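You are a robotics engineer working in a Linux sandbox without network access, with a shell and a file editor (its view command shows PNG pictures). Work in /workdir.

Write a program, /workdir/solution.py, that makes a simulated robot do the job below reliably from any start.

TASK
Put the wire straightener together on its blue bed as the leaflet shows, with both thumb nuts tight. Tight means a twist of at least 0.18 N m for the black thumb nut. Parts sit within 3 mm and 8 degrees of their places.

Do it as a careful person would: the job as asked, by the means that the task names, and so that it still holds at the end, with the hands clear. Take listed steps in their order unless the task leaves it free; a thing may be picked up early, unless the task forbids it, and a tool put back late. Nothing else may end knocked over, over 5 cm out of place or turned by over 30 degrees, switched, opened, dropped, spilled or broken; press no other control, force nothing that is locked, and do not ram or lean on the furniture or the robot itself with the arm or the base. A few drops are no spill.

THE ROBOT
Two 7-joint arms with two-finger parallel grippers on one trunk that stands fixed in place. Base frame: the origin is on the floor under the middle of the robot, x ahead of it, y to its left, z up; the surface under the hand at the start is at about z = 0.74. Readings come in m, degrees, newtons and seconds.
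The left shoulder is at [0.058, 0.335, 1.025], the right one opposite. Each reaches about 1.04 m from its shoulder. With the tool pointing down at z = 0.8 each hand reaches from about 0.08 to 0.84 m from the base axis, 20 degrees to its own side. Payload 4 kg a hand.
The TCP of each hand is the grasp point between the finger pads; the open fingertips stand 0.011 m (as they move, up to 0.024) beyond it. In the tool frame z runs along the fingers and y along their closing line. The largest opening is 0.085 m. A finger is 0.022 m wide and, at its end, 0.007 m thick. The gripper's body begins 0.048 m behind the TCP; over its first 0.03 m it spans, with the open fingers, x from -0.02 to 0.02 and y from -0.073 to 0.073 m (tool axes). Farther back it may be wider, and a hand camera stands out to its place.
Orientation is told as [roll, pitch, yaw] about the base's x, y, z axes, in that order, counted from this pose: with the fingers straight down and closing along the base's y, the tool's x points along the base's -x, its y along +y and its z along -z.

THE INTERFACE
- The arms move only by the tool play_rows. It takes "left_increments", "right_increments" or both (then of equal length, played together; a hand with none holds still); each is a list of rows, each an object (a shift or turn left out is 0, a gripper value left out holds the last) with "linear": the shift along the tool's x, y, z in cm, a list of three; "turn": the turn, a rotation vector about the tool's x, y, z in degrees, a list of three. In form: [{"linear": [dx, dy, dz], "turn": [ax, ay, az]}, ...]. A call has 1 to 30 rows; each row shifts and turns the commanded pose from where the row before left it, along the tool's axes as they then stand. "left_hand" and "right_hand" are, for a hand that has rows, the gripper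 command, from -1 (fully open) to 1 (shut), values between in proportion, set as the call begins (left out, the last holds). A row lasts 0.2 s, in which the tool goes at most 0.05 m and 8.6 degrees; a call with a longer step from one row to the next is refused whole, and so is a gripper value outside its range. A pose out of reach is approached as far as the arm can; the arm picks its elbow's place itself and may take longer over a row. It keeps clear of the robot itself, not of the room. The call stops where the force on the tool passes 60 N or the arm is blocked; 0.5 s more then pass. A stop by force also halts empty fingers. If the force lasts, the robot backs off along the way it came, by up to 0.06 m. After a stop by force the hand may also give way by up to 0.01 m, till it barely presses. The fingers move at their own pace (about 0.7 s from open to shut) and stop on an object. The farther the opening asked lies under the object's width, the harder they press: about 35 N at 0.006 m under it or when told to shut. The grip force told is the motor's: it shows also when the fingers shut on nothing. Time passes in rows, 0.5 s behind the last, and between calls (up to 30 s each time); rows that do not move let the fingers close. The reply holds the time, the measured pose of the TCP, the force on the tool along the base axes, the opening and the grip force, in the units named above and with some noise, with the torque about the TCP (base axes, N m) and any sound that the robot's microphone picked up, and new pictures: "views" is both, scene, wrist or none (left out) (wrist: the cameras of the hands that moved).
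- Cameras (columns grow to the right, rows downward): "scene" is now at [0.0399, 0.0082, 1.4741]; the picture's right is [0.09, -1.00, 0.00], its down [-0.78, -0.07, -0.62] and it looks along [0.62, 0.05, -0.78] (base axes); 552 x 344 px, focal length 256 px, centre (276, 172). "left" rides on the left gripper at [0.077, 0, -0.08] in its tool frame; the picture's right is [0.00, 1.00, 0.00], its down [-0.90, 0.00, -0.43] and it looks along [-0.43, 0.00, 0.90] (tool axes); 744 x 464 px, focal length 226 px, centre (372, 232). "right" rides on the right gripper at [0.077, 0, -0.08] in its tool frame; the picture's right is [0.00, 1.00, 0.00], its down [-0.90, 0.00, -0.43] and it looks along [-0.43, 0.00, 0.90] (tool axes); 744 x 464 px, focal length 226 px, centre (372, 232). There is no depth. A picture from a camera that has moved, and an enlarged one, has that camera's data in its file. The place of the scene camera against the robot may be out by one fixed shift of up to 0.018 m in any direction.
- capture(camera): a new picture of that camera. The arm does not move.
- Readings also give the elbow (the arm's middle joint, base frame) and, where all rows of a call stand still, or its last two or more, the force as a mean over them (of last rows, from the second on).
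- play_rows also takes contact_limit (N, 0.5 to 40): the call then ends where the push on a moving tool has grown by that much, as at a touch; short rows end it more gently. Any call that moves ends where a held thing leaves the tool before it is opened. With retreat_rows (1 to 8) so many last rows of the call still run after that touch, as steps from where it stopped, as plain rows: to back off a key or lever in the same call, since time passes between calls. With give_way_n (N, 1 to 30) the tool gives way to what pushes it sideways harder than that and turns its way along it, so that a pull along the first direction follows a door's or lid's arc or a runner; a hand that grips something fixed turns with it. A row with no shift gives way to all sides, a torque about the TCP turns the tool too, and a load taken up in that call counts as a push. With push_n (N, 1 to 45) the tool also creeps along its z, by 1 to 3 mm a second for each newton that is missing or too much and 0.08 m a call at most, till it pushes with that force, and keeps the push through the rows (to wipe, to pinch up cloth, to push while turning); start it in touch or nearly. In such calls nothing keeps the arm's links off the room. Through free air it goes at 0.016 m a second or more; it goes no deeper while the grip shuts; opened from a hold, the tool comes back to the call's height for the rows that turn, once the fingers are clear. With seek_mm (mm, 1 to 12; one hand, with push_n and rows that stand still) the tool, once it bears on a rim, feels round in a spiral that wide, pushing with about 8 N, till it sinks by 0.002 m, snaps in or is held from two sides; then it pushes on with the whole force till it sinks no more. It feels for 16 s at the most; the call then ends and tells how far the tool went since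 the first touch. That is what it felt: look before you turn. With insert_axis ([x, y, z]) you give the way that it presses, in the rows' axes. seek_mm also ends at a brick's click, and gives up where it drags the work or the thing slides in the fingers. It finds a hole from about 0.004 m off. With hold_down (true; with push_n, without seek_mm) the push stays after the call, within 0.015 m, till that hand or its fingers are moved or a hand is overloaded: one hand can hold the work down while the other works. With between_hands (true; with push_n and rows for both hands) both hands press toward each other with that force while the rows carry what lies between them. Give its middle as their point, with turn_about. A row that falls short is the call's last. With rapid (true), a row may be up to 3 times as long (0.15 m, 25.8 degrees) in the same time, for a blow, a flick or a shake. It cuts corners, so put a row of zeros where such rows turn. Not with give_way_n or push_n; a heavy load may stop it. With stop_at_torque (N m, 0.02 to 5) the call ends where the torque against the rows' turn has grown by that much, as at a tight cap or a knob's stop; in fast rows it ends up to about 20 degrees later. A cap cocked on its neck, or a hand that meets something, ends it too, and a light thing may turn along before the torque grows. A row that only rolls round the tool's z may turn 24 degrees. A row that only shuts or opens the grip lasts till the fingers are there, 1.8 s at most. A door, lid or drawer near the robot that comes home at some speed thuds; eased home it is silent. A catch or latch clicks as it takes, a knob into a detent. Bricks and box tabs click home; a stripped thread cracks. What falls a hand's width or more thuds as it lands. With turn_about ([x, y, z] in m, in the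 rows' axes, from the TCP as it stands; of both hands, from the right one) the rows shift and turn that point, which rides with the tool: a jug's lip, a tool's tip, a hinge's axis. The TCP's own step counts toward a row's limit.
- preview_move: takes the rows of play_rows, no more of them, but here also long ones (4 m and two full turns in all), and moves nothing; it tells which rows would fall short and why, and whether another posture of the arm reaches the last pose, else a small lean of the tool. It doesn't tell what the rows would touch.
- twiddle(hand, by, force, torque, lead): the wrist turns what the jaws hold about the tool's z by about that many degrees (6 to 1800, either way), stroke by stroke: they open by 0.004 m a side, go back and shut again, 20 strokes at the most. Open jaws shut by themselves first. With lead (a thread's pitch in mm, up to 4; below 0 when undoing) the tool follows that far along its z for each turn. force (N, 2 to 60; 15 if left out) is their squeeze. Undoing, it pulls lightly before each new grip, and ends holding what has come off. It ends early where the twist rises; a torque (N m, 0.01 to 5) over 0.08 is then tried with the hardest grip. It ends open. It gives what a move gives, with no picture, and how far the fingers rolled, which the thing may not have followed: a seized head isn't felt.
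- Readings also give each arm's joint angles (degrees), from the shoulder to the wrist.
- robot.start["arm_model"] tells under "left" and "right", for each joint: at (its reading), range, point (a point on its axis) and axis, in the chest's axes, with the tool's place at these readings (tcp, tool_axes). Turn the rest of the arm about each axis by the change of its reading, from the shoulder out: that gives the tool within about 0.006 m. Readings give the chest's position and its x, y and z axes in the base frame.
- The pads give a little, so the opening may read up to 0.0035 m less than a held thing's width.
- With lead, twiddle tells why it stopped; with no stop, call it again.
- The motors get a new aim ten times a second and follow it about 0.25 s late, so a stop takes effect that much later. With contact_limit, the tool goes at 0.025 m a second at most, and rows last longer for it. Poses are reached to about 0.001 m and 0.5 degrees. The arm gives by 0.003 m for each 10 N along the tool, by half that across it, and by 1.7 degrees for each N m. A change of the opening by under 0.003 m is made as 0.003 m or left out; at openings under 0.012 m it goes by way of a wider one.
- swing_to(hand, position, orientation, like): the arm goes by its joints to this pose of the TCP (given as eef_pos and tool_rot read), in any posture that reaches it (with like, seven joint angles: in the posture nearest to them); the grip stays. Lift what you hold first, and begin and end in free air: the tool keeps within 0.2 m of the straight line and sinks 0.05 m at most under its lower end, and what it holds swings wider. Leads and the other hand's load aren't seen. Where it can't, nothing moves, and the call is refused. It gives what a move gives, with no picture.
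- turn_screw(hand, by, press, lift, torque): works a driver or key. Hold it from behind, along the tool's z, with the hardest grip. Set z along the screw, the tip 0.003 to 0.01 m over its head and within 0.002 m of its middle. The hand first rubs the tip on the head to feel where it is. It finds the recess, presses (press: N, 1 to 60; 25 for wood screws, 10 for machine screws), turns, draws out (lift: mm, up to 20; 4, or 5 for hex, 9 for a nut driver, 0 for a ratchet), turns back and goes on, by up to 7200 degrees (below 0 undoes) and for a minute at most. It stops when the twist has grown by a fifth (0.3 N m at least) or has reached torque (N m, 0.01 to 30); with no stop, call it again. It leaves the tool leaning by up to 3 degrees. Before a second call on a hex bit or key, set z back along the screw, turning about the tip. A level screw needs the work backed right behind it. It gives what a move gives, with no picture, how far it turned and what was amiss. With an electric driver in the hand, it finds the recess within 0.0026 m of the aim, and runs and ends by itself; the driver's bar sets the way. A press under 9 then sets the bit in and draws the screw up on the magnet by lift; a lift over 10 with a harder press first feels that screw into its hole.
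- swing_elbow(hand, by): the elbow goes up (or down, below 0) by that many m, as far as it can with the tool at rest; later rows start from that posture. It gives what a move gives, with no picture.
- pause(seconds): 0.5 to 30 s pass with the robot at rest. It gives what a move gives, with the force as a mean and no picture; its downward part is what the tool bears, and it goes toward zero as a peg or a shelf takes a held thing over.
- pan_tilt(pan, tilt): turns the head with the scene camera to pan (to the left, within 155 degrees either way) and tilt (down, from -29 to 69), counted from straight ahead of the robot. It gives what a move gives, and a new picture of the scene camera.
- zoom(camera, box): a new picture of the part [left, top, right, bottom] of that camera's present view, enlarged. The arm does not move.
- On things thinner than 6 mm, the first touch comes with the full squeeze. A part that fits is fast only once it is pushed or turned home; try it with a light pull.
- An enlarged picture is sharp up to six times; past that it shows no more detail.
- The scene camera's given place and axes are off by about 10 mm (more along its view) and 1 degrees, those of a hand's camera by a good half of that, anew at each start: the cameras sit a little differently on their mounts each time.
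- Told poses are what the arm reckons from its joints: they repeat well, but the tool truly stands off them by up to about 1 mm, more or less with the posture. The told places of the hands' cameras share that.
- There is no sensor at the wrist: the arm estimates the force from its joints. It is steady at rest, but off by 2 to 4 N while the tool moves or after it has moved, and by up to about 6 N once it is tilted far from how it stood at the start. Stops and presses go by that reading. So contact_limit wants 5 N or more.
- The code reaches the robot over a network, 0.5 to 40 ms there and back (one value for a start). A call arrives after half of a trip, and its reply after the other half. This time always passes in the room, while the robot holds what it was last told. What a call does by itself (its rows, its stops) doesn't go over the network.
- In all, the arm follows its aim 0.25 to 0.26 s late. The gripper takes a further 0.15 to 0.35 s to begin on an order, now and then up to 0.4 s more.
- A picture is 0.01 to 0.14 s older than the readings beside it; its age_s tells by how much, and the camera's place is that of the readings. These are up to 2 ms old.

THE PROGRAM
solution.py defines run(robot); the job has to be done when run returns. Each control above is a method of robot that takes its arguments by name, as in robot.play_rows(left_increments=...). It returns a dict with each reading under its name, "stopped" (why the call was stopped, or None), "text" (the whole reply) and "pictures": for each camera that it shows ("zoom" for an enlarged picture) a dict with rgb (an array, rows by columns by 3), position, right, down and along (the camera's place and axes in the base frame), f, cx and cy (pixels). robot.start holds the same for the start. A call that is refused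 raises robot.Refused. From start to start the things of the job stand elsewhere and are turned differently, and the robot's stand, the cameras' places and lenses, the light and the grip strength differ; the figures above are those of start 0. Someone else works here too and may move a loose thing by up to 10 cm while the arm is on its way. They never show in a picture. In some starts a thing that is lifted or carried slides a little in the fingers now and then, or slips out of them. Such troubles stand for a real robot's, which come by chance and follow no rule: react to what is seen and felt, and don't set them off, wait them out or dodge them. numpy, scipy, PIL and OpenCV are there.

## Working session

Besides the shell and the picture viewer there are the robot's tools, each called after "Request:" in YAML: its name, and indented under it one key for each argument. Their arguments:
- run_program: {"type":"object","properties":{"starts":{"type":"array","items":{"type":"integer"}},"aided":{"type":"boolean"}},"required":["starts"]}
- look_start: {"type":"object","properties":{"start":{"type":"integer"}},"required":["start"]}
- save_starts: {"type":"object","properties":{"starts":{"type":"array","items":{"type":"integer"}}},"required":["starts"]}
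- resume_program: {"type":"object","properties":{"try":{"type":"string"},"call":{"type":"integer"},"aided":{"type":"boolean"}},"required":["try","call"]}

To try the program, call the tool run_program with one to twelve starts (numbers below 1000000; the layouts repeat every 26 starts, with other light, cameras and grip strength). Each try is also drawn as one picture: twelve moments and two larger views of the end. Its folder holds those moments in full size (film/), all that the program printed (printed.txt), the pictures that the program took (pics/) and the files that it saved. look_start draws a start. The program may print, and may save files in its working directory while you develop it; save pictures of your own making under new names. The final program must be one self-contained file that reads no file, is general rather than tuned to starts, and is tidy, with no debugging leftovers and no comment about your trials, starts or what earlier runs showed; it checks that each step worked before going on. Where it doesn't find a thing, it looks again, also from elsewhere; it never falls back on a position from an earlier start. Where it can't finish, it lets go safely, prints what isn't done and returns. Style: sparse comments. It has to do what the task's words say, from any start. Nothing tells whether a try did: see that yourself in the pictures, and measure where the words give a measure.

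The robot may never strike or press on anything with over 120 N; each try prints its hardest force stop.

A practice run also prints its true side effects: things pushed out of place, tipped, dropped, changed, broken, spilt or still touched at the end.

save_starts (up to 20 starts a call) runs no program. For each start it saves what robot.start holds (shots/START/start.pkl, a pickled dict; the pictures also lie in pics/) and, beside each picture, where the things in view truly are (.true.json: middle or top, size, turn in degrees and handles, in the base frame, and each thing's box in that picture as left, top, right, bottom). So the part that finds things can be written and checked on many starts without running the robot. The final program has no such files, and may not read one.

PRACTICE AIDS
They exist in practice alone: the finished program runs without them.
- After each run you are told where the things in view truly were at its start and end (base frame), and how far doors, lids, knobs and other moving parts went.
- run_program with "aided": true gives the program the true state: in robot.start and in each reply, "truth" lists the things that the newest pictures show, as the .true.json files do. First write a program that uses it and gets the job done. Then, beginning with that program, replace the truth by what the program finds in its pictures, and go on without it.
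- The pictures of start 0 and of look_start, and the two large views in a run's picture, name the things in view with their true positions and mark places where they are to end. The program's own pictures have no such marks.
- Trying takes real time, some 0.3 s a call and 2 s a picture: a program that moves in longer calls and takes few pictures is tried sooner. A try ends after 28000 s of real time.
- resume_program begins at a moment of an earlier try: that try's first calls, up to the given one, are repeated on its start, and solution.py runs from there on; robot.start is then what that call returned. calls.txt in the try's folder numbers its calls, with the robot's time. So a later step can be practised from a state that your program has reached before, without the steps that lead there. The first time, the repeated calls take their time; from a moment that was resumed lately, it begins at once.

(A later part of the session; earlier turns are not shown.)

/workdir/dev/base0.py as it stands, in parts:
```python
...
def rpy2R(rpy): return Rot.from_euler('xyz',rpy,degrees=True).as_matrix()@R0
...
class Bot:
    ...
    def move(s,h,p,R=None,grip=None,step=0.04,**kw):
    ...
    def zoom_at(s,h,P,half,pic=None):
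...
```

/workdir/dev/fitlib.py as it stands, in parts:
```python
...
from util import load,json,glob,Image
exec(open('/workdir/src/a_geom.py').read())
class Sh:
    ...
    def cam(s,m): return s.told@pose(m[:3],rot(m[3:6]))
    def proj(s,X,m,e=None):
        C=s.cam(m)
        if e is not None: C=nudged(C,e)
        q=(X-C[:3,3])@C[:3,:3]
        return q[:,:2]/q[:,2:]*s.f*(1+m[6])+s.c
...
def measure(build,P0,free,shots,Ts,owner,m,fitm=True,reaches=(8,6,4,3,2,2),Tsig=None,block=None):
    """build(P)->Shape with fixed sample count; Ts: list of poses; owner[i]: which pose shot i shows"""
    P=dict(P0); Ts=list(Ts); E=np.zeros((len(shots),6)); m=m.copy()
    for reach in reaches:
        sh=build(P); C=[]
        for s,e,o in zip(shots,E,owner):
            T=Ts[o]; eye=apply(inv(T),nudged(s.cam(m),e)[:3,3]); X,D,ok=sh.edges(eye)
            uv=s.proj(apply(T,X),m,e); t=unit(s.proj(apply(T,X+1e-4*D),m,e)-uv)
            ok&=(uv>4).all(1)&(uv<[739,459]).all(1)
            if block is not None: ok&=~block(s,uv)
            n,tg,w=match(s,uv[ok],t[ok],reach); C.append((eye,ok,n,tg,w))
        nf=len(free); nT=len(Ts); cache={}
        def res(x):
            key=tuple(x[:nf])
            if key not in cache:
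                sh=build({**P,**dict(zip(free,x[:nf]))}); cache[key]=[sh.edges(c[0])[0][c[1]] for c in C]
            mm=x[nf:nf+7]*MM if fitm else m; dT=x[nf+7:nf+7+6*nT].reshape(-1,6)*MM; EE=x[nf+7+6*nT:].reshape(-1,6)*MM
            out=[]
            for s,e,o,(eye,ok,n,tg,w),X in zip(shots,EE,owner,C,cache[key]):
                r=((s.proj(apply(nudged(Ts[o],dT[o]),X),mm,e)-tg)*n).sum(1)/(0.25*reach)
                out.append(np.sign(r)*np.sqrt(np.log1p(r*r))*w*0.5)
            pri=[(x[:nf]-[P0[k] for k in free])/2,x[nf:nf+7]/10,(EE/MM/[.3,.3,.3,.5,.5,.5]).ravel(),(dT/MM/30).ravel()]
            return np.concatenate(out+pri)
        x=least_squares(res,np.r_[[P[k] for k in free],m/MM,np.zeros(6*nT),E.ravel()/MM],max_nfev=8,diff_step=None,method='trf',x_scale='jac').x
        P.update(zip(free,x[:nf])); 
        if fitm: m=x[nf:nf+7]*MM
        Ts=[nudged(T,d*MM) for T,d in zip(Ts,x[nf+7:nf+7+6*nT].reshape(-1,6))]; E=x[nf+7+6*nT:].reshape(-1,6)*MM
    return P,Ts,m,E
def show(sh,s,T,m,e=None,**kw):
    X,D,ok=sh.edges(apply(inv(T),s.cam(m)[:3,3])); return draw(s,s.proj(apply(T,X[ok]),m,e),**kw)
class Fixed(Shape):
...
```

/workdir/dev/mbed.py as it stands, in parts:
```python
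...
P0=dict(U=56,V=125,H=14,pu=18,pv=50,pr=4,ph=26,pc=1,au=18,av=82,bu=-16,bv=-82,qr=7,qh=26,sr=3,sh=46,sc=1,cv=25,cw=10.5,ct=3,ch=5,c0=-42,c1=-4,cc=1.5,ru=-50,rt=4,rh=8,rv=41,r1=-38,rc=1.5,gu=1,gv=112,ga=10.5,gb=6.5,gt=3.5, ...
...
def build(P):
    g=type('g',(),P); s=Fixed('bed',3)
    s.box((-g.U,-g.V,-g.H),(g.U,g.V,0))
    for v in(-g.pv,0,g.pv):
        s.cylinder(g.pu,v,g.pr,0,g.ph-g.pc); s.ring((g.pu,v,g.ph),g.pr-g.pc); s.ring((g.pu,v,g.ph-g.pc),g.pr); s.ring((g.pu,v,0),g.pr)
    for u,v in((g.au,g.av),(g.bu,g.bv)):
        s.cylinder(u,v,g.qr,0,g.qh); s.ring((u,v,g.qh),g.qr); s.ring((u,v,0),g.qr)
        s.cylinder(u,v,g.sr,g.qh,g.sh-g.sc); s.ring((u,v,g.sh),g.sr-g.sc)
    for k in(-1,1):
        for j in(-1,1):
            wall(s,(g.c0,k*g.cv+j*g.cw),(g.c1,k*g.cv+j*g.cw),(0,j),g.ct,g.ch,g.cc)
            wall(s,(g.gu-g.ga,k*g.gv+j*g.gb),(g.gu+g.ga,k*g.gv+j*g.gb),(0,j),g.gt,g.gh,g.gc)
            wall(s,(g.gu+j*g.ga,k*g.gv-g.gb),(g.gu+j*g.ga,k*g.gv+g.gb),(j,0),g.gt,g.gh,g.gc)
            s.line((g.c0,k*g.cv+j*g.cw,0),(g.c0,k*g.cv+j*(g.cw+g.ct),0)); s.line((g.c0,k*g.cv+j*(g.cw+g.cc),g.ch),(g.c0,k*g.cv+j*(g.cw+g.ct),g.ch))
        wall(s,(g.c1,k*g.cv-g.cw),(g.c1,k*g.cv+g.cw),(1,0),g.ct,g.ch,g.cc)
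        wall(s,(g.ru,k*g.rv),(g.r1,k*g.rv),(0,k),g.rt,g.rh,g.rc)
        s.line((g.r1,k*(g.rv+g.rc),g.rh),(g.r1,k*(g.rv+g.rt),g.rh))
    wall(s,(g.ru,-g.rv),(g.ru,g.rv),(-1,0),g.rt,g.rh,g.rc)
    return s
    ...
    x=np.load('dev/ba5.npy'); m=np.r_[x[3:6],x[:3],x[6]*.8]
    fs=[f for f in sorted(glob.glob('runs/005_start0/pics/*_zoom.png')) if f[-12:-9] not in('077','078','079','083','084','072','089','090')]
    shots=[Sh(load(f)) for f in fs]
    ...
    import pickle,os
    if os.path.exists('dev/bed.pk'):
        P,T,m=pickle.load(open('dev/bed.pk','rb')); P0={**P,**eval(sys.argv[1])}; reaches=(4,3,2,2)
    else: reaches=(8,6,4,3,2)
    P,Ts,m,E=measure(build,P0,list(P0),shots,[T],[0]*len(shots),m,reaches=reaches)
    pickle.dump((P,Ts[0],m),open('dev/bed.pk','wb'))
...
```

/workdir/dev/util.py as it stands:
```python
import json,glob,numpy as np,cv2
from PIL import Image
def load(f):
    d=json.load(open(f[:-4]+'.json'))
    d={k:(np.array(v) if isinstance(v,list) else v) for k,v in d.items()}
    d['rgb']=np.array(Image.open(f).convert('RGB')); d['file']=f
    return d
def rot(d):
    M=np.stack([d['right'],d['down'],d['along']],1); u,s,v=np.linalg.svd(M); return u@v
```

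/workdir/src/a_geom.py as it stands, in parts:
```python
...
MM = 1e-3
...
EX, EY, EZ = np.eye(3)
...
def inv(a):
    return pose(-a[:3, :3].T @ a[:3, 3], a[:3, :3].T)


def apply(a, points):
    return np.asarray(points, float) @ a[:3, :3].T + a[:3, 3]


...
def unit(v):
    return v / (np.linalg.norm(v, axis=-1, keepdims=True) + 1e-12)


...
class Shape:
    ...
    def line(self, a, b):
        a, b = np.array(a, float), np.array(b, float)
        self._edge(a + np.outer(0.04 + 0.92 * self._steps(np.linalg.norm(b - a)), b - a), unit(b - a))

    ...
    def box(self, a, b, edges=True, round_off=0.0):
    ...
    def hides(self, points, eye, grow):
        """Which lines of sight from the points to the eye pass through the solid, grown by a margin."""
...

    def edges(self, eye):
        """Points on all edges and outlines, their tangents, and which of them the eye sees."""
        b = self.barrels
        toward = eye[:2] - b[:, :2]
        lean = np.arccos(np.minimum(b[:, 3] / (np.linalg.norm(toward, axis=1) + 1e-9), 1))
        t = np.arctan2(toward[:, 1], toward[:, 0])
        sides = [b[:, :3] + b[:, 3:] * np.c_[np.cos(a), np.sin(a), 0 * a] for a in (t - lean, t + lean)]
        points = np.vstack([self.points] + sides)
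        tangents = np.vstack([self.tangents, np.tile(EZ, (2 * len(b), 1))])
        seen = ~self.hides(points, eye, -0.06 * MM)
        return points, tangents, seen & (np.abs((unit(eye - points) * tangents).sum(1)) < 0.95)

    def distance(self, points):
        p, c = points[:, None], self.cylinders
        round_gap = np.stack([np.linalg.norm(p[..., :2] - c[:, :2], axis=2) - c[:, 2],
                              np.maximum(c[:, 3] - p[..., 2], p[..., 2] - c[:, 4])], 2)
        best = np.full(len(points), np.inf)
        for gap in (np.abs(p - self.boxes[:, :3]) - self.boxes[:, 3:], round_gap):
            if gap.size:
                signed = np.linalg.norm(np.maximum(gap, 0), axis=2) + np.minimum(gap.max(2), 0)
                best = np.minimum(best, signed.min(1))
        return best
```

View /workdir/pics/m1.png

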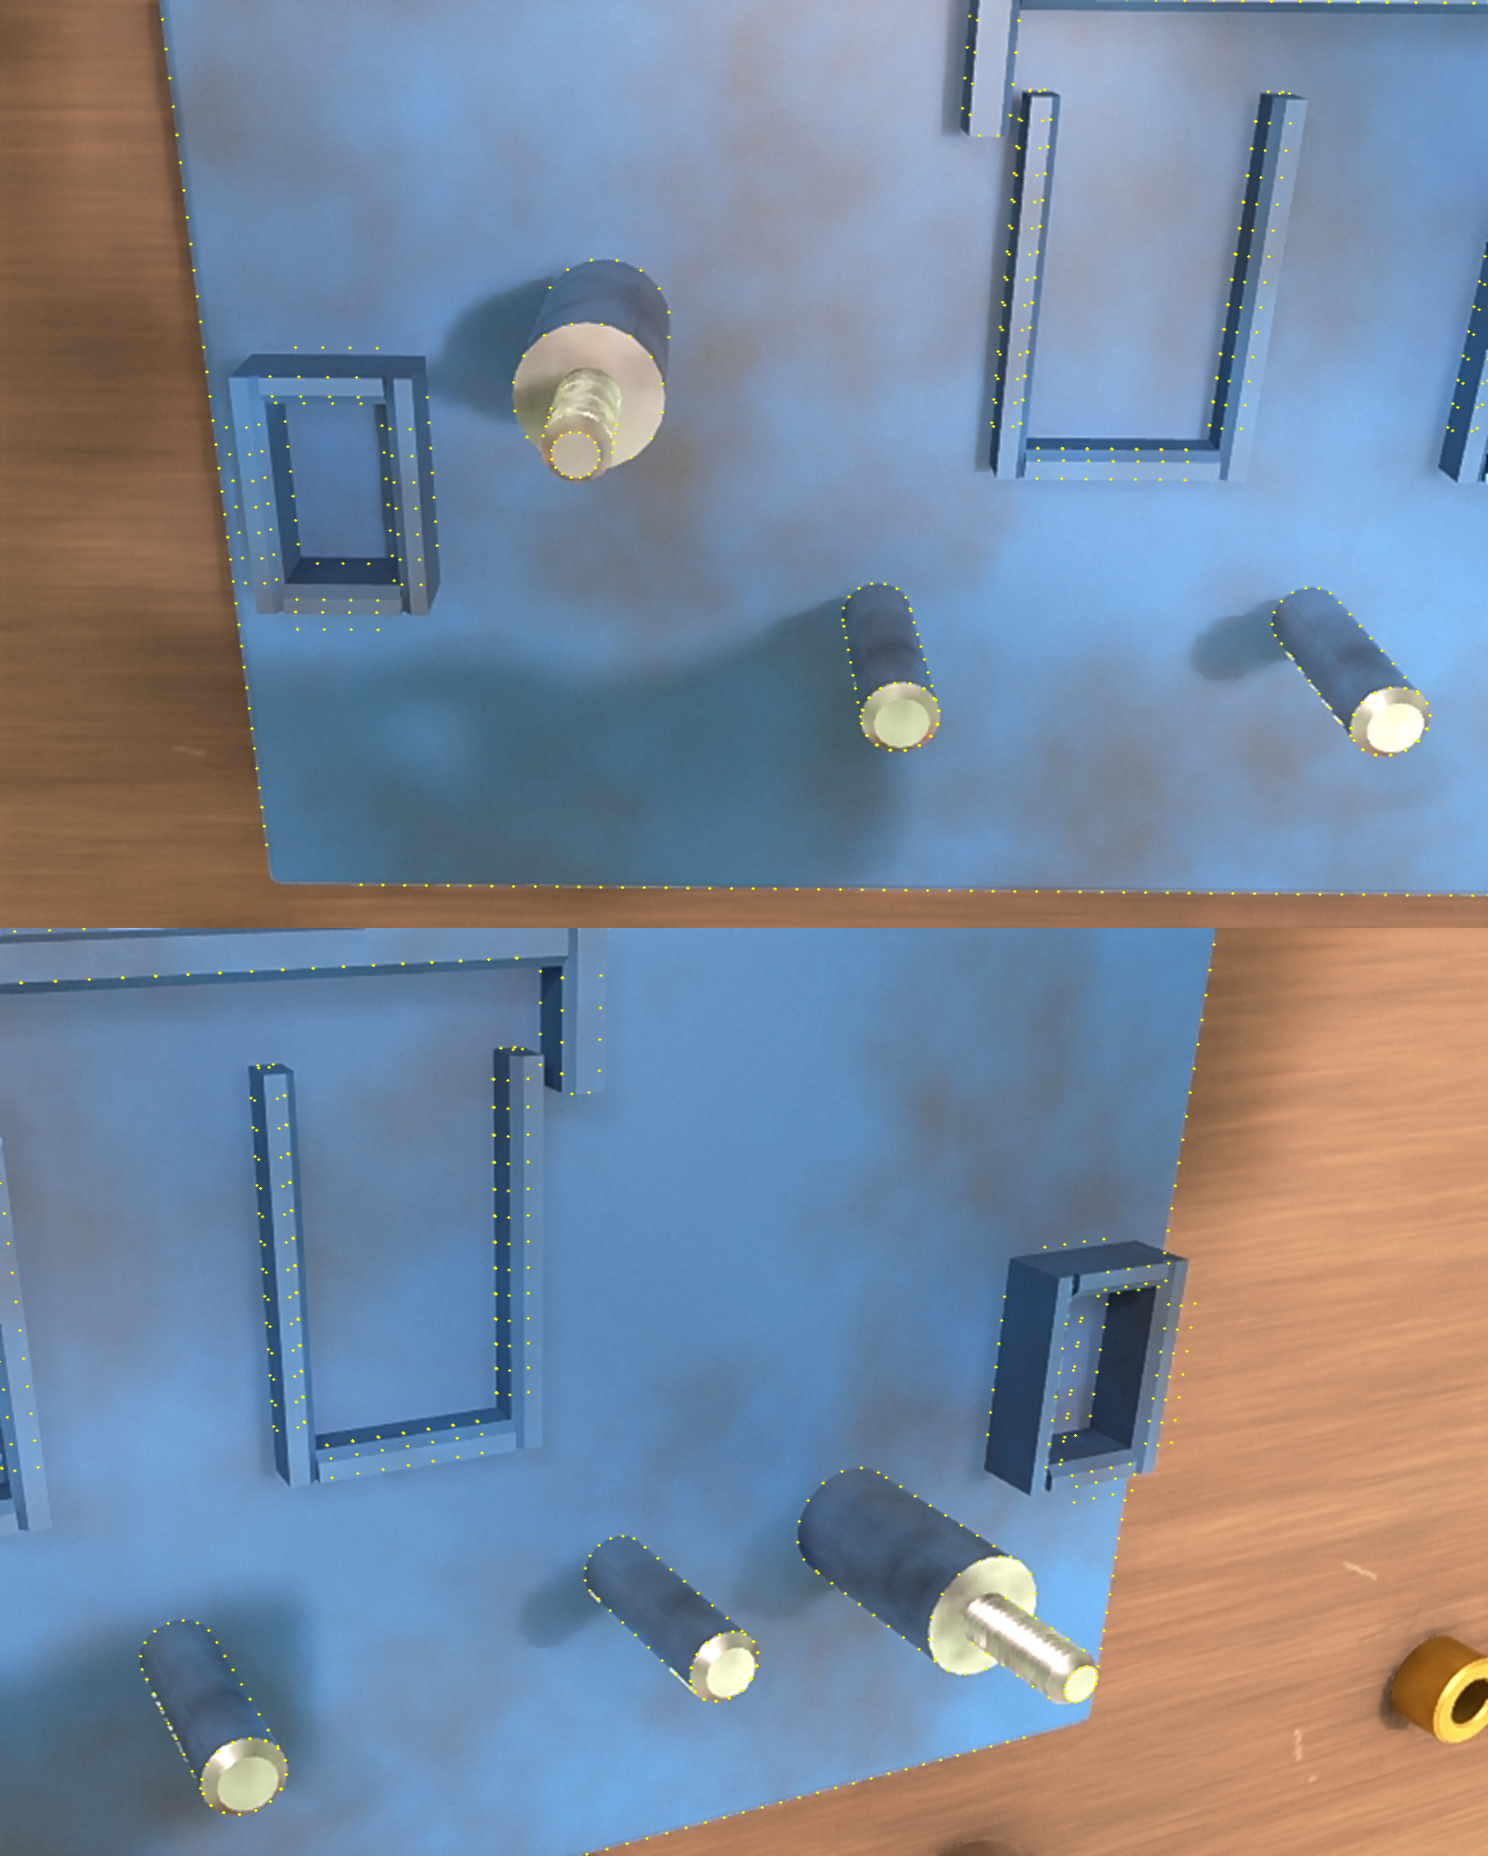

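```bash
cd /workdir; cat > dev/xsec.py <<'EOF'
from fitlib import *
import pickle
P,T,m=pickle.load(open('dev/bed.pk','rb'))
fs=[f for f in sorted(glob.glob('runs/005_start0/pics/*_zoom.png')) if f[-12:-9] not in('077','078','079','083','084','089','090')]
shots=[Sh(load(f)) for f in fs]
for s in shots:
    gx=cv2.Sobel(s.tone,-1,1,0)/8; gy=cv2.Sobel(s.tone,-1,0,1)/8
    g=np.sqrt((gx**2+gy**2).sum(2)); s.g=g/(g+0.04)
def section(axis,along,lo,hi,z0=-2,z1=14,res=0.05):
    A,Z=np.meshgrid(np.arange(lo,hi,res),np.arange(z1,z0,-res)); acc=0;cnt=1e-6
    for s in shots:
        for a in along:
            X=np.stack([A*0+a,A,Z] if axis==1 else [A,A*0+a,Z],-1).reshape(-1,3)*MM
            uv=s.proj(apply(T,X),m).reshape(*A.shape,2).astype('f4')
            ok=(uv>2).all(2)&(uv<[741,461]).all(2)
            acc=acc+cv2.remap(s.g,uv[...,0],uv[...,1],cv2.INTER_LINEAR)*ok; cnt=cnt+ok
    o=acc/cnt; o=(np.clip(o/o.max(),0,1)**1.5*255).astype('u1'); o=cv2.cvtColor(o,cv2.COLOR_GRAY2RGB)
    for k in range(int(lo)+1,int(hi)):
        c=int((k-lo)/res); cv2.line(o,(c,0),(c,5),(255,255,0))
        if k%2==0: cv2.putText(o,str(k),(c-10,16),0,0.33,(255,255,0))
        for z in range(z0+1,z1): o[int((z1-z)/res),c]=(255,0,0)
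    for k in range(z0+1,z1):
        c=int((z1-k)/res); cv2.putText(o,str(k),(2,c+4),0,0.33,(255,255,0))
    return o
r1=np.hstack([section(1,[-30,-20,-10],-42,-8),section(1,[-44,-46],-50,-34),section(1,[-4,0,4],-124,-98)])
r2=np.hstack([section(0,[-28,-22,22,28],-10,4),section(0,[-5,0,5],-60,-44),section(0,[-112,-108,108,112],-18,18),section(0,[-37.5,37.5,12.5,-12.5],-46,-36)])
Image.fromarray(np.vstack([r1,r2])).save('pics/m1.png')
EOF
time python3 dev/xsec.py
```

```text
real	0m18.427s
user	0m29.121s
sys	0m3.906s
```

View /workdir/pics/m1.png

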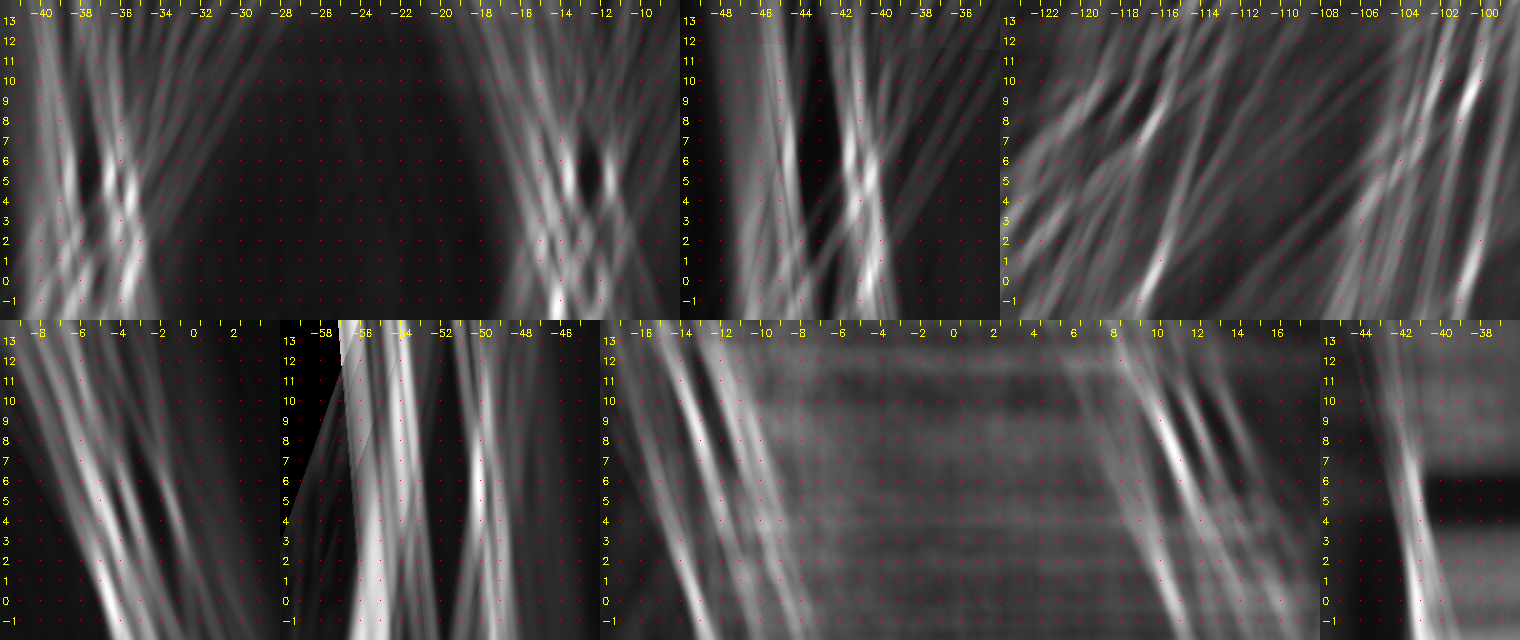

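```bash
cd /workdir; python3 - <<'EOF'
s=open('src/a_geom.py').read()
old=s[s.index("    def edges(self, eye):"):s.index("    def distance(self, points):")]
new='''    def edges(self, eye):
        """Points on all edges and on the outlines of the cylinders as seen from the eye, with their tangents."""
        b = self.barrels
        toward = eye[:2] - b[:, :2]
        lean = np.arccos(np.minimum(b[:, 3] / (np.linalg.norm(toward, axis=1) + 1e-9), 1))
        t = np.arctan2(toward[:, 1], toward[:, 0])
        sides = [b[:, :3] + b[:, 3:] * np.c_[np.cos(a), np.sin(a), 0 * a] for a in (t - lean, t + lean)]
        return np.vstack([self.points] + sides), np.vstack([self.tangents, np.tile(EZ, (2 * len(b), 1))])

    def shows(self, points, tangents, eye):
        return ~self.hides(points, eye, -0.06 * MM) & (np.abs((unit(eye - points) * tangents).sum(1)) < 0.95)

'''
open('src/a_geom.py','w').write(s.replace(old,new))
s=open('dev/fitlib.py').read()
s=s.replace("X,D,ok=sh.edges(eye)","X,D=sh.edges(eye); ok=sh.shows(X,D,eye)").replace("X,D,ok=sh.edges(apply(inv(T),s.cam(m)[:3,3]));","eye=apply(inv(T),s.cam(m)[:3,3]); X,D=sh.edges(eye); ok=sh.shows(X,D,eye);")
open('dev/fitlib.py','w').write(s)
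import pickle,numpy as np
P,T,m=pickle.load(open('dev/bed.pk','rb')); T[2,3]-=0.0007; T[0,3]+=0.0002; m[6]=0
pickle.dump((P,T,m),open('dev/bed.pk','wb'))
s=open('dev/mbed.py').read()
s=s.replace("s.box((-g.U,-g.V,-g.H),(g.U,g.V,0))","s.box((-g.U,-g.V,-g.H),(g.U,g.V,0),round_off=0.4)").replace("reaches=(4,3,2,2)","reaches=(3,2,2)").replace("measure(build,P0,list(P0)","measure(build,P0,[k for k in P0 if k not in('U','V')]")
open('dev/mbed.py','w').write(s)
EOF
time python3 dev/mbed.py "dict(U=56,V=125,H=16,pu=17,ph=27,pc=1.2,au=17,bu=-17,qh=27.3,sh=43.4,cv=25,cw=10.5,ct=3,ch=6,cc=1,c1=-4.5,c0=-41.5,ru=-49.3,rt=4,rh=7,rc=1,rv=40.5,gu=0,gv=110,ga=10.5,gb=6.5,gt=3,gh=10,gc=1)"
```

```text
{'U': 56.0, 'V': 125.0, 'H': 16.0, 'pu': 17.11, 'pv': 49.96, 'pr': 3.96, 'ph': 26.12, 'pc': 1.19, 'au': 17.13, 'av': 80.93, 'bu': -16.84, 'bv': -80.97, 'qr': 6.97, 'qh': 26.43, 'sr': 2.99, 'sh': 42.49, 'sc': 0.99, 'cv': 25.0, 'cw': 10.45, 'ct': 3.09, 'ch': 4.93, 'c0': -41.17, 'c1': -4.61, 'cc': 1.02, 'ru': -49.1, 'rt': 4.06, 'rh': 5.95, 'rv': 40.45, 'r1': -37.51, 'rc': 1.0, 'gu': 0.13, 'gv': 109.94, 'ga': 10.32, 'gb': 6.34, 'gt': 3.11, 'gh': 8.95, 'gc': 1.22}
[0.60607604 0.00945599 0.77631633] [-0.08789743 -0.15555359  0.01846556] [-0.65518957 -1.50390598  7.73772122  3.68007781 -0.5988655  -9.0093019
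 -0.2309259 ]
real	0m59.516s
user	1m4.936s
sys	0m2.598s
```

View /workdir/pics/m1.png

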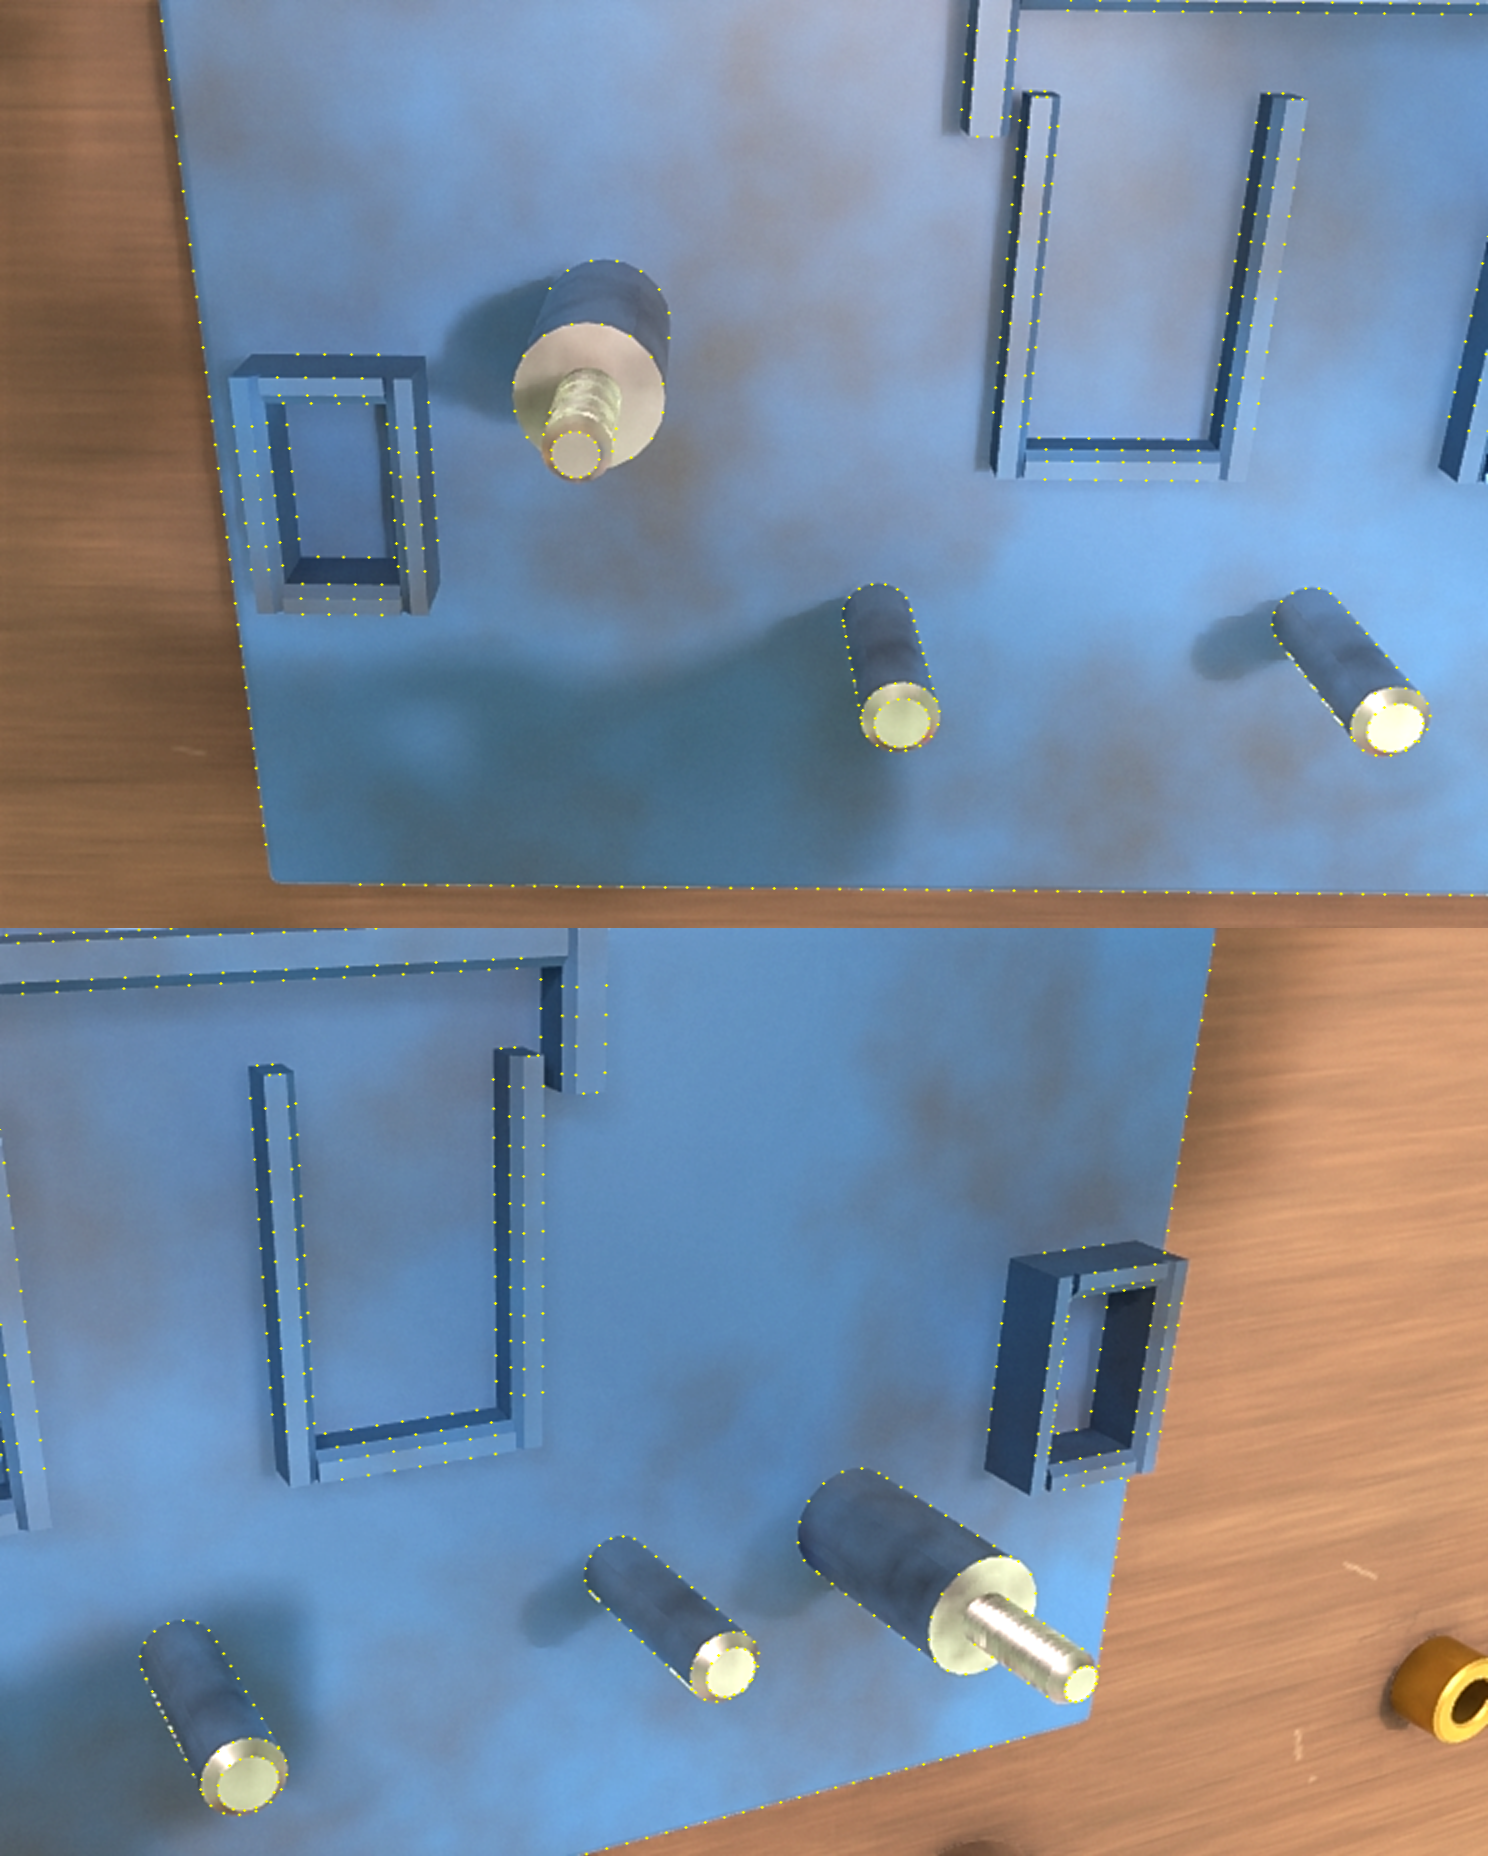

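```bash
cd /workdir; cat dev/base0.py > solution.py; cat >> solution.py <<'EOF'
def run(robot):
    b=Bot(robot); log=[]
    def snap(tag,h,P,half):
        r=b.zoom_at(h,P,half); d=dict(r['pictures']['zoom']); d['file']=tag; d['hand']=h; log.append(d)
    def cap(tag,h):
        r=robot.capture(camera=h); d=dict(r['pictures'][h]); d['file']=tag; d['hand']=h; d['state']={k:v for k,v in b.last.items() if k not in('pictures','text')}; log.append(d)
    def orbit(tag,h,P,half,z,yaws=(0,-80,-160,-240)):
        for y in yaws:
            R=rpy2R([0,0,y]); b.move(h,np.r_[P[:2],z]-0.0*R[:,0],R); snap(tag,h,P,half)
        b.move(h,np.r_[P[:2],z+.03],rpy2R([0,0,-120])); b.move(h,np.r_[P[:2],z+.03],rpy2R([0,0,0]))
    b.move('right',[0.50,-0.14,0.86],rpy2R([0,0,0]))
    orbit('block','right',np.array([0.488,-0.133,0.771]),0.035,0.84)
    orbit('guide','right',np.array([0.533,-0.154,0.773]),0.035,0.84)
    orbit('nut','right',np.array([0.558,-0.4,0.766]),0.03,0.825)
    b.move('right',[0.70,-0.28,0.87],rpy2R([0,0,0])); snap('plate','right',[0.70,-0.28,0.773],0.11)
    b.move('right',[0.70,-0.28,0.89],rpy2R([0,0,-90])); snap('plate','right',[0.70,-0.28,0.773],0.16)
    b.move('right',[0.68,-0.28,0.87],rpy2R([0,0,-180])); snap('plate','right',[0.70,-0.28,0.773],0.11)
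    b.move('right',[0.70,-0.28,0.89],rpy2R([0,0,-90]))
    b.move('right',[0.70,-0.28,0.86],rpy2R([0,-20,0])); snap('plate','right',[0.70,-0.28,0.773],0.11)
    for y in (0,-60,-120):
        b.move('right',[0.80,-0.334,0.82],rpy2R([0,-20,0])@Rot.from_euler('z',-y,degrees=True).as_matrix()); snap('nut2','right',[0.809,-0.334,0.748],0.03)
    b.move('right',[0.5,-0.2,0.9],rpy2R([0,0,0]))
    for g in (-1,-0.5,0,0.3,0.6,0.85,1):
        b.last=robot.play_rows(right_increments=[{}]*6,right_hand=g); print(g,b.last['right_gripper_width']); cap('grip','right')
    b.last=robot.play_rows(right_increments=[{}]*4,right_hand=-1)
    b.move('right',[0.45,-0.3,1.0],rpy2R([0,0,0]))
    for p,r in (([0.62,0.01,0.90],[0,0,0]),([0.62,0.03,0.88],[0,0,-70]),([0.60,0.03,0.88],[0,0,-140]),([0.63,0.01,0.87],[0,-25,0])):
        b.move('left',p,rpy2R(r)); snap('bed','left',[0.605,0.01,0.78],0.15)
    orbit('bar','left',np.array([0.721,0.033,0.771]),0.07,0.85,(0,-70,-140))
    orbit('roller','left',np.array([0.706,0.129,0.765]),0.03,0.83)
    orbit('spacer','left',np.array([0.683,0.225,0.763]),0.02,0.82)
    b.move('left',[0.45,0.12,0.95],rpy2R([0,0,0]))
    b.move('right',[0.45,-0.12,1.0],rpy2R([75,0,0]));cap('other','right')
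    b.move('left',[0.45,0.12,0.95],rpy2R([0,0,-90]));cap('other','right')
    b.last=robot.play_rows(left_increments=[{}]*6,left_hand=0.3);cap('other','right')
    b.move('left',[0.45,0.12,0.95],rpy2R([0,0,-180]));cap('other','right')
    pickle.dump(log,open('log.pk','wb'))
EOF
```

```text
(no output)
```

Request:
run_program:
  starts: [0]

```text
start 0: the program ran to its end; ended at 163 s after 108 calls; force stops 0; side effects: none; picture: runs/006_start0/film.png
truly, at the start (base frame, m): slide block middle [0.488, -0.133, 0.771], turned 35.0 degrees; white wire guide middle [0.533, -0.154, 0.773], turned 31.0 degrees; slide block middle [0.539, 0.257, 0.771], turned -144.0 degrees; white wire guide middle [0.524, -0.058, 0.773], turned -36.0 degrees; brass spacer middle [0.683, 0.225, 0.763], turned 75.0 degrees; brass spacer middle [0.565, 0.43, 0.763], turned -16.0 degrees; brass spacer middle [0.57, 0.383, 0.763], turned 136.0 degrees; grooved roller middle [0.706, 0.129, 0.765], turned -104.0 degrees; grooved roller middle [0.576, 0.335, 0.765], turned 3.0 degrees; grooved roller middle [0.66, 0.433, 0.765], turned 92.0 degrees; grooved roller middle [0.696, 0.331, 0.765], turned 156.0 degrees; grooved roller middle [0.724, 0.384, 0.765], turned -15.0 degrees; red setting bar middle [0.721, 0.033, 0.771], turned -161.0 degrees; yellow keeper plate middle [0.7, -0.28, 0.773], turned -90.0 degrees; black thumb nut middle [0.809, -0.334, 0.748], turned 75.0 degrees; black thumb nut middle [0.558, -0.4, 0.766], turned 163.0 degrees
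truly, at the end (base frame, m): slide block middle [0.488, -0.133, 0.771], turned 35.0 degrees; white wire guide middle [0.533, -0.154, 0.773], turned 31.0 degrees; slide block middle [0.539, 0.257, 0.771], turned -144.0 degrees; white wire guide middle [0.524, -0.058, 0.773], turned -36.0 degrees; brass spacer middle [0.683, 0.225, 0.763], turned 75.0 degrees; brass spacer middle [0.565, 0.43, 0.763], turned -16.0 degrees; brass spacer middle [0.57, 0.383, 0.763], turned 136.0 degrees; grooved roller middle [0.706, 0.129, 0.765], turned -104.0 degrees; grooved roller middle [0.576, 0.335, 0.765], turned 3.0 degrees; grooved roller middle [0.66, 0.433, 0.765], turned 92.0 degrees; grooved roller middle [0.696, 0.331, 0.765], turned 156.0 degrees; grooved roller middle [0.724, 0.384, 0.765], turned -15.0 degrees; red setting bar middle [0.721, 0.033, 0.771], turned -161.0 degrees; yellow keeper plate middle [0.7, -0.28, 0.773], turned -90.0 degrees; black thumb nut middle [0.809, -0.334, 0.748], turned 75.0 degrees; black thumb nut middle [0.558, -0.4, 0.766], turned 163.0 degrees
 [-3.6, -0.4, -1.5] w 0.0852 J [19.7, 81.7, -104.1, 13.4, 102.0, 100.7, 176.1]
left t 110.6 err mm [-3.2  0.8 -4.6] deg [-0.22 -0.69 -3.8 ] None F [-2.8, -0.1, -1.5] w 0.0852 J [24.7, 78.6, -104.8, 1.7, 104.5, 101.1, 157.4]
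left t 112.2 err mm [-0.4  0.3 -0.1] deg [-0.1 -0.   0.3] None F [-3.0, 1.7, -1.5] w 0.0852 J [1.6, 86.6, -107.8, 41.3, 101.3, 104.2, 137.7]
left t 114.0 err mm [-0.5  0.4  0.7] deg [-0.19  0.12 42.4 ] None F [-3.0, -1.1, -1.9] w 0.0852 J [1.1, 85.3, -103.7, 41.2, 97.1, 102.5, 175.4]
left t 114.8 err mm [-1.  1.  0.] deg [-8.000e-02  2.600e-01  1.225e+02] None F [-3.1, -0.5, -1.5] w 0.0852 J [1.0, 85.4, -103.7, 41.4, 97.1, 102.5, 175.3]
left t 119.4 err mm [ 0.4 -0.5 -0.2] deg [ 0.05 -0.09 -0.4 ] None F [-1.7, -1.3, -2.2] w 0.0852 J [1.4, 85.4, -103.9, 40.9, 97.6, 102.6, 18.3]
left t 123.3 err mm [ 0.5 -0.4  0. ] deg [ 0.22 -0.01  0.  ] None F [-2.3, 2.0, -2.6] w 0.0852 J [2.6, 83.1, -105.8, 38.2, 98.4, 105.2, -100.7]
left t 132.3 err mm [ 0.7  0.8 -0.2] deg [-0.1  0.2 -0.2] None F [-4.5, -1.5, 0.1] w 0.0852 J [35.0, 71.6, 74.6, 41.1, -66.6, 94.4, -175.3]
left t 133.5 err mm [-0.8 -0.9  0.1] deg [-0.3  0.   0. ] None F [-1.7, -0.4, -0.9] w 0.0852 J [35.2, 71.0, 74.6, 61.3, -66.3, 86.5, -157.3]
left t 136.3 err mm [ 0.2  1.7 -0.3] deg [0.3  0.05 0.2 ] None F [-3.6, -0.8, -1.9] w 0.0852 J [33.4, 67.2, 65.0, 61.0, -57.4, 81.1, -80.4]
left t 139.8 err mm [ 0.5 -2.3  0.2] deg [ 0.03 -0.09  0.  ] None F [-3.5, 1.4, -2.4] w 0.0852 J [30.7, 63.3, 54.0, 60.7, -48.0, 76.1, -4.2]
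left t 142.6 err mm [-0.3 -0.1 -0.4] deg [ 0.1  -0.17 -0.3 ] None F [-3.9, -0.6, -0.8] w 0.0852 J [25.8, 59.2, 39.2, 60.9, -35.1, 70.5, 70.4]
left t 146.4 err mm [-0.2  0.7  0. ] deg [-0.17  0.1   0.5 ] None F [-2.1, -0.4, -0.3] w 0.0852 J [31.8, 63.2, 60.9, 59.2, -52.2, 82.0, -43.0]
left t 150.0 err mm [-0.6  0.8  0.1] deg [-0.  -0.1 -0.1] None F [-2.4, 0.8, 0.3] w 0.0852 J [35.1, 69.2, 76.5, 59.7, -65.4, 89.4, -157.9]
left t 151.9 err mm [-0.2 -0.2  1. ] deg [-0.  -0.3 -0.1] None F [-1.4, -0.2, -2.7] w 0.0852 J [75.6, 52.5, 93.2, 97.2, -52.6, 87.9, -157.8]
right t 154.5 err mm [ 0.6 -0.2  0.5] deg [-0.  -0.1 -0.2] None F [1.5, -1.5, -1.0] w 0.0852 J [-56.4, 84.9, -93.3, 113.8, 22.0, 35.5, 156.2]
left t 157.5 err mm [ 0.7 -0.6  1. ] deg [-0.1  0.3 -0.3] None F [-0.4, -1.1, -1.5] w 0.0852 J [71.7, 38.7, 72.9, 96.4, -38.4, 74.7, -80.8]
left t 163.1 err mm [-0.1 -0.1  0.1] deg [-0.  -0.3 -0.2] None F [-3.3, -1.4, -2.4] w 0.0292 J [61.3, 28.5, 49.2, 96.9, -23.3, 65.2, -5.4]
```

```bash
cd /workdir; cut -c1-170 runs/006_start0/printed.txt | sed -n '26,58p'; python3 - <<'EOF'
import pickle,numpy as np
from PIL import Image
L=pickle.load(open('runs/006_start0/log.pk','rb'))
print([(i,d['file']) for i,d in enumerate(L)])
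def M(idx,cols,out,sc):
    w,h=int(744*sc),int(464*sc)
    W=Image.new('RGB',(w*cols,h*((len(idx)+cols-1)//cols)))
    for k,i in enumerate(idx): W.paste(Image.fromarray(L[i]['rgb']).resize((w,h),Image.LANCZOS),(w*(k%cols),h*(k//cols)))
    W.save(out)
M([i for i,d in enumerate(L) if d['file'] in('block','guide','nut','nut2','roller','spacer','bar','plate')],5,'pics/m1.png',0.42)
M([i for i,d in enumerate(L) if d['file'] in('other',)]+[i for i,d in enumerate(L) if d['file'] in('grip',)][2:7:4],2,'pics/m2.png',1)
EOF
```

```text
right t 68.8 err mm [0.2 0.  1.1] deg [-0.08 -0.38 -0.13] None F [-0.1, 0.3, 0.4] w 0.0852 J [-11.8, 60.2, -27.9, 59.3, 33.3, 46.5, 101.7]
right t 71.0 err mm [ 0.3  0.3 -0.5] deg [ 0.01  0.33 -0.37] None F [-1.1, 0.0, -0.3] w 0.0852 J [-6.7, 58.6, -15.2, 58.5, 18.1, 45.0, 49.8]
right t 74.8 err mm [-1.5 -1.9 -0.2] deg [-0.2 -0.3  0.6] None F [0.8, 0.0, 0.3] w 0.0852 J [-15.8, 39.2, -52.1, 96.2, 34.8, 61.9, 133.4]
-1 0.0852
-0.5 0.0644
0 0.0423
0.3 0.0304
0.6 0.0172
0.85 0.0065
1 0.0
right t 93.5 err mm [-0.8 -0.4  0.2] deg [-0.1 -0.2 -0.1] None F [0.1, -0.1, 0.1] w 0.0852 J [-39.7, 25.3, -62.7, 98.0, 23.8, 71.2, 151.3]
left t 95.4 err mm [-0.1 -0.6 -0.3] deg [0.2 0.2 0.1] None F [-0.9, 0.4, -2.1] w 0.0852 J [16.6, 58.8, -40.3, 47.3, 34.0, 82.9, 134.6]
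left t 98.4 err mm [-0.1 -3.6  3.8] deg [-0.27  0.09 13.9 ] None F [-2.7, 0.0, -0.8] w 0.0852 J [7.6, 81.0, -104.2, 52.0, 91.4, 106.4, 175.6]
left t 99.2 err mm [19.9 -3.7  4.1] deg [-0.2   0.14 83.9 ] None F [-2.8, 0.1, -0.7] w 0.0852 J [7.6, 80.9, -104.1, 52.0, 91.4, 106.4, 175.6]
left t 101.4 err mm [0.5 0.6 0.4] deg [-0.18 -0.2   0.42] None F [-3.0, 1.2, -1.3] w 0.0852 J [3.0, 79.7, -95.5, 81.0, 105.8, 94.2, 97.0]
left t 103.8 err mm [-1.8  0.5 -1.5] deg [-0.  -0.3 -0.1] None F [-3.6, -0.6, -1.0] w 0.0852 J [22.9, 81.2, -105.5, 6.1, 104.6, 100.2, 151.3]
left t 105.9 err mm [-1.1  0.1  0.4] deg [ 0.   -0.29 50.2 ] None F [-4.0, 0.3, -1.3] w 0.0852 J [25.1, 80.6, -119.3, 1.6, 119.3, 100.0, 173.3]
left t 107.3 err mm [-2.9  1.1 -1.5] deg [ -0.57  -0.18 112.8 ] None F [-2.1, -2.0, -0.9] w 0.0852 J [20.5, 81.6, -104.0, 11.5, 102.2, 100.4, 175.3]
left t 108.1 err mm [ -4.    1.7 -30.5] deg [-0.61 -0.29 91.  ] None F [-3.6, -0.4, -1.5] w 0.0852 J [19.7, 81.7, -104.1, 13.4, 102.0, 100.7, 176.1]
left t 110.6 err mm [-3.2  0.8 -4.6] deg [-0.22 -0.69 -3.8 ] None F [-2.8, -0.1, -1.5] w 0.0852 J [24.7, 78.6, -104.8, 1.7, 104.5, 101.1, 157.4]
left t 112.2 err mm [-0.4  0.3 -0.1] deg [-0.1 -0.   0.3] None F [-3.0, 1.7, -1.5] w 0.0852 J [1.6, 86.6, -107.8, 41.3, 101.3, 104.2, 137.7]
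left t 114.0 err mm [-0.5  0.4  0.7] deg [-0.19  0.12 42.4 ] None F [-3.0, -1.1, -1.9] w 0.0852 J [1.1, 85.3, -103.7, 41.2, 97.1, 102.5, 175.4]
left t 114.8 err mm [-1.  1.  0.] deg [-8.000e-02  2.600e-01  1.225e+02] None F [-3.1, -0.5, -1.5] w 0.0852 J [1.0, 85.4, -103.7, 41.4, 97.1, 102.5, 175.3]
left t 119.4 err mm [ 0.4 -0.5 -0.2] deg [ 0.05 -0.09 -0.4 ] None F [-1.7, -1.3, -2.2] w 0.0852 J [1.4, 85.4, -103.9, 40.9, 97.6, 102.6, 18.3]
left t 123.3 err mm [ 0.5 -0.4  0. ] deg [ 0.22 -0.01  0.  ] None F [-2.3, 2.0, -2.6] w 0.0852 J [2.6, 83.1, -105.8, 38.2, 98.4, 105.2, -100.7]
left t 132.3 err mm [ 0.7  0.8 -0.2] deg [-0.1  0.2 -0.2] None F [-4.5, -1.5, 0.1] w 0.0852 J [35.0, 71.6, 74.6, 41.1, -66.6, 94.4, -175.3]
left t 133.5 err mm [-0.8 -0.9  0.1] deg [-0.3  0.   0. ] None F [-1.7, -0.4, -0.9] w 0.0852 J [35.2, 71.0, 74.6, 61.3, -66.3, 86.5, -157.3]
left t 136.3 err mm [ 0.2  1.7 -0.3] deg [0.3  0.05 0.2 ] None F [-3.6, -0.8, -1.9] w 0.0852 J [33.4, 67.2, 65.0, 61.0, -57.4, 81.1, -80.4]
left t 139.8 err mm [ 0.5 -2.3  0.2] deg [ 0.03 -0.09  0.  ] None F [-3.5, 1.4, -2.4] w 0.0852 J [30.7, 63.3, 54.0, 60.7, -48.0, 76.1, -4.2]
left t 142.6 err mm [-0.3 -0.1 -0.4] deg [ 0.1  -0.17 -0.3 ] None F [-3.9, -0.6, -0.8] w 0.0852 J [25.8, 59.2, 39.2, 60.9, -35.1, 70.5, 70.4]
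left t 146.4 err mm [-0.2  0.7  0. ] deg [-0.17  0.1   0.5 ] None F [-2.1, -0.4, -0.3] w 0.0852 J [31.8, 63.2, 60.9, 59.2, -52.2, 82.0, -43.0]
left t 150.0 err mm [-0.6  0.8  0.1] deg [-0.  -0.1 -0.1] None F [-2.4, 0.8, 0.3] w 0.0852 J [35.1, 69.2, 76.5, 59.7, -65.4, 89.4, -157.9]
left t 151.9 err mm [-0.2 -0.2  1. ] deg [-0.  -0.3 -0.1] None F [-1.4, -0.2, -2.7] w 0.0852 J [75.6, 52.5, 93.2, 97.2, -52.6, 87.9, -157.8]
[(0, 'block'), (1, 'block'), (2, 'block'), (3, 'block'), (4, 'guide'), (5, 'guide'), (6, 'guide'), (7, 'guide'), (8, 'nut'), (9, 'nut'), (10, 'nut'), (11, 'nut'), (12, 'plate'), (13, 'plate'), (14, 'plate'), (15, 'plate'), (16, 'nut2'), (17, 'nut2'), (18, 'nut2'), (19, 'grip'), (20, 'grip'), (21, 'grip'), (22, 'grip'), (23, 'grip'), (24, 'grip'), (25, 'grip'), (26, 'bed'), (27, 'bed'), (28, 'bed'), (29, 'bed'), (30, 'bar'), (31, 'bar'), (32, 'bar'), (33, 'roller'), (34, 'roller'), (35, 'roller'), (36, 'roller'), (37, 'spacer'), (38, 'spacer'), (39, 'spacer'), (40, 'spacer'), (41, 'other'), (42, 'other'), (43, 'other'), (44, 'other')]
```

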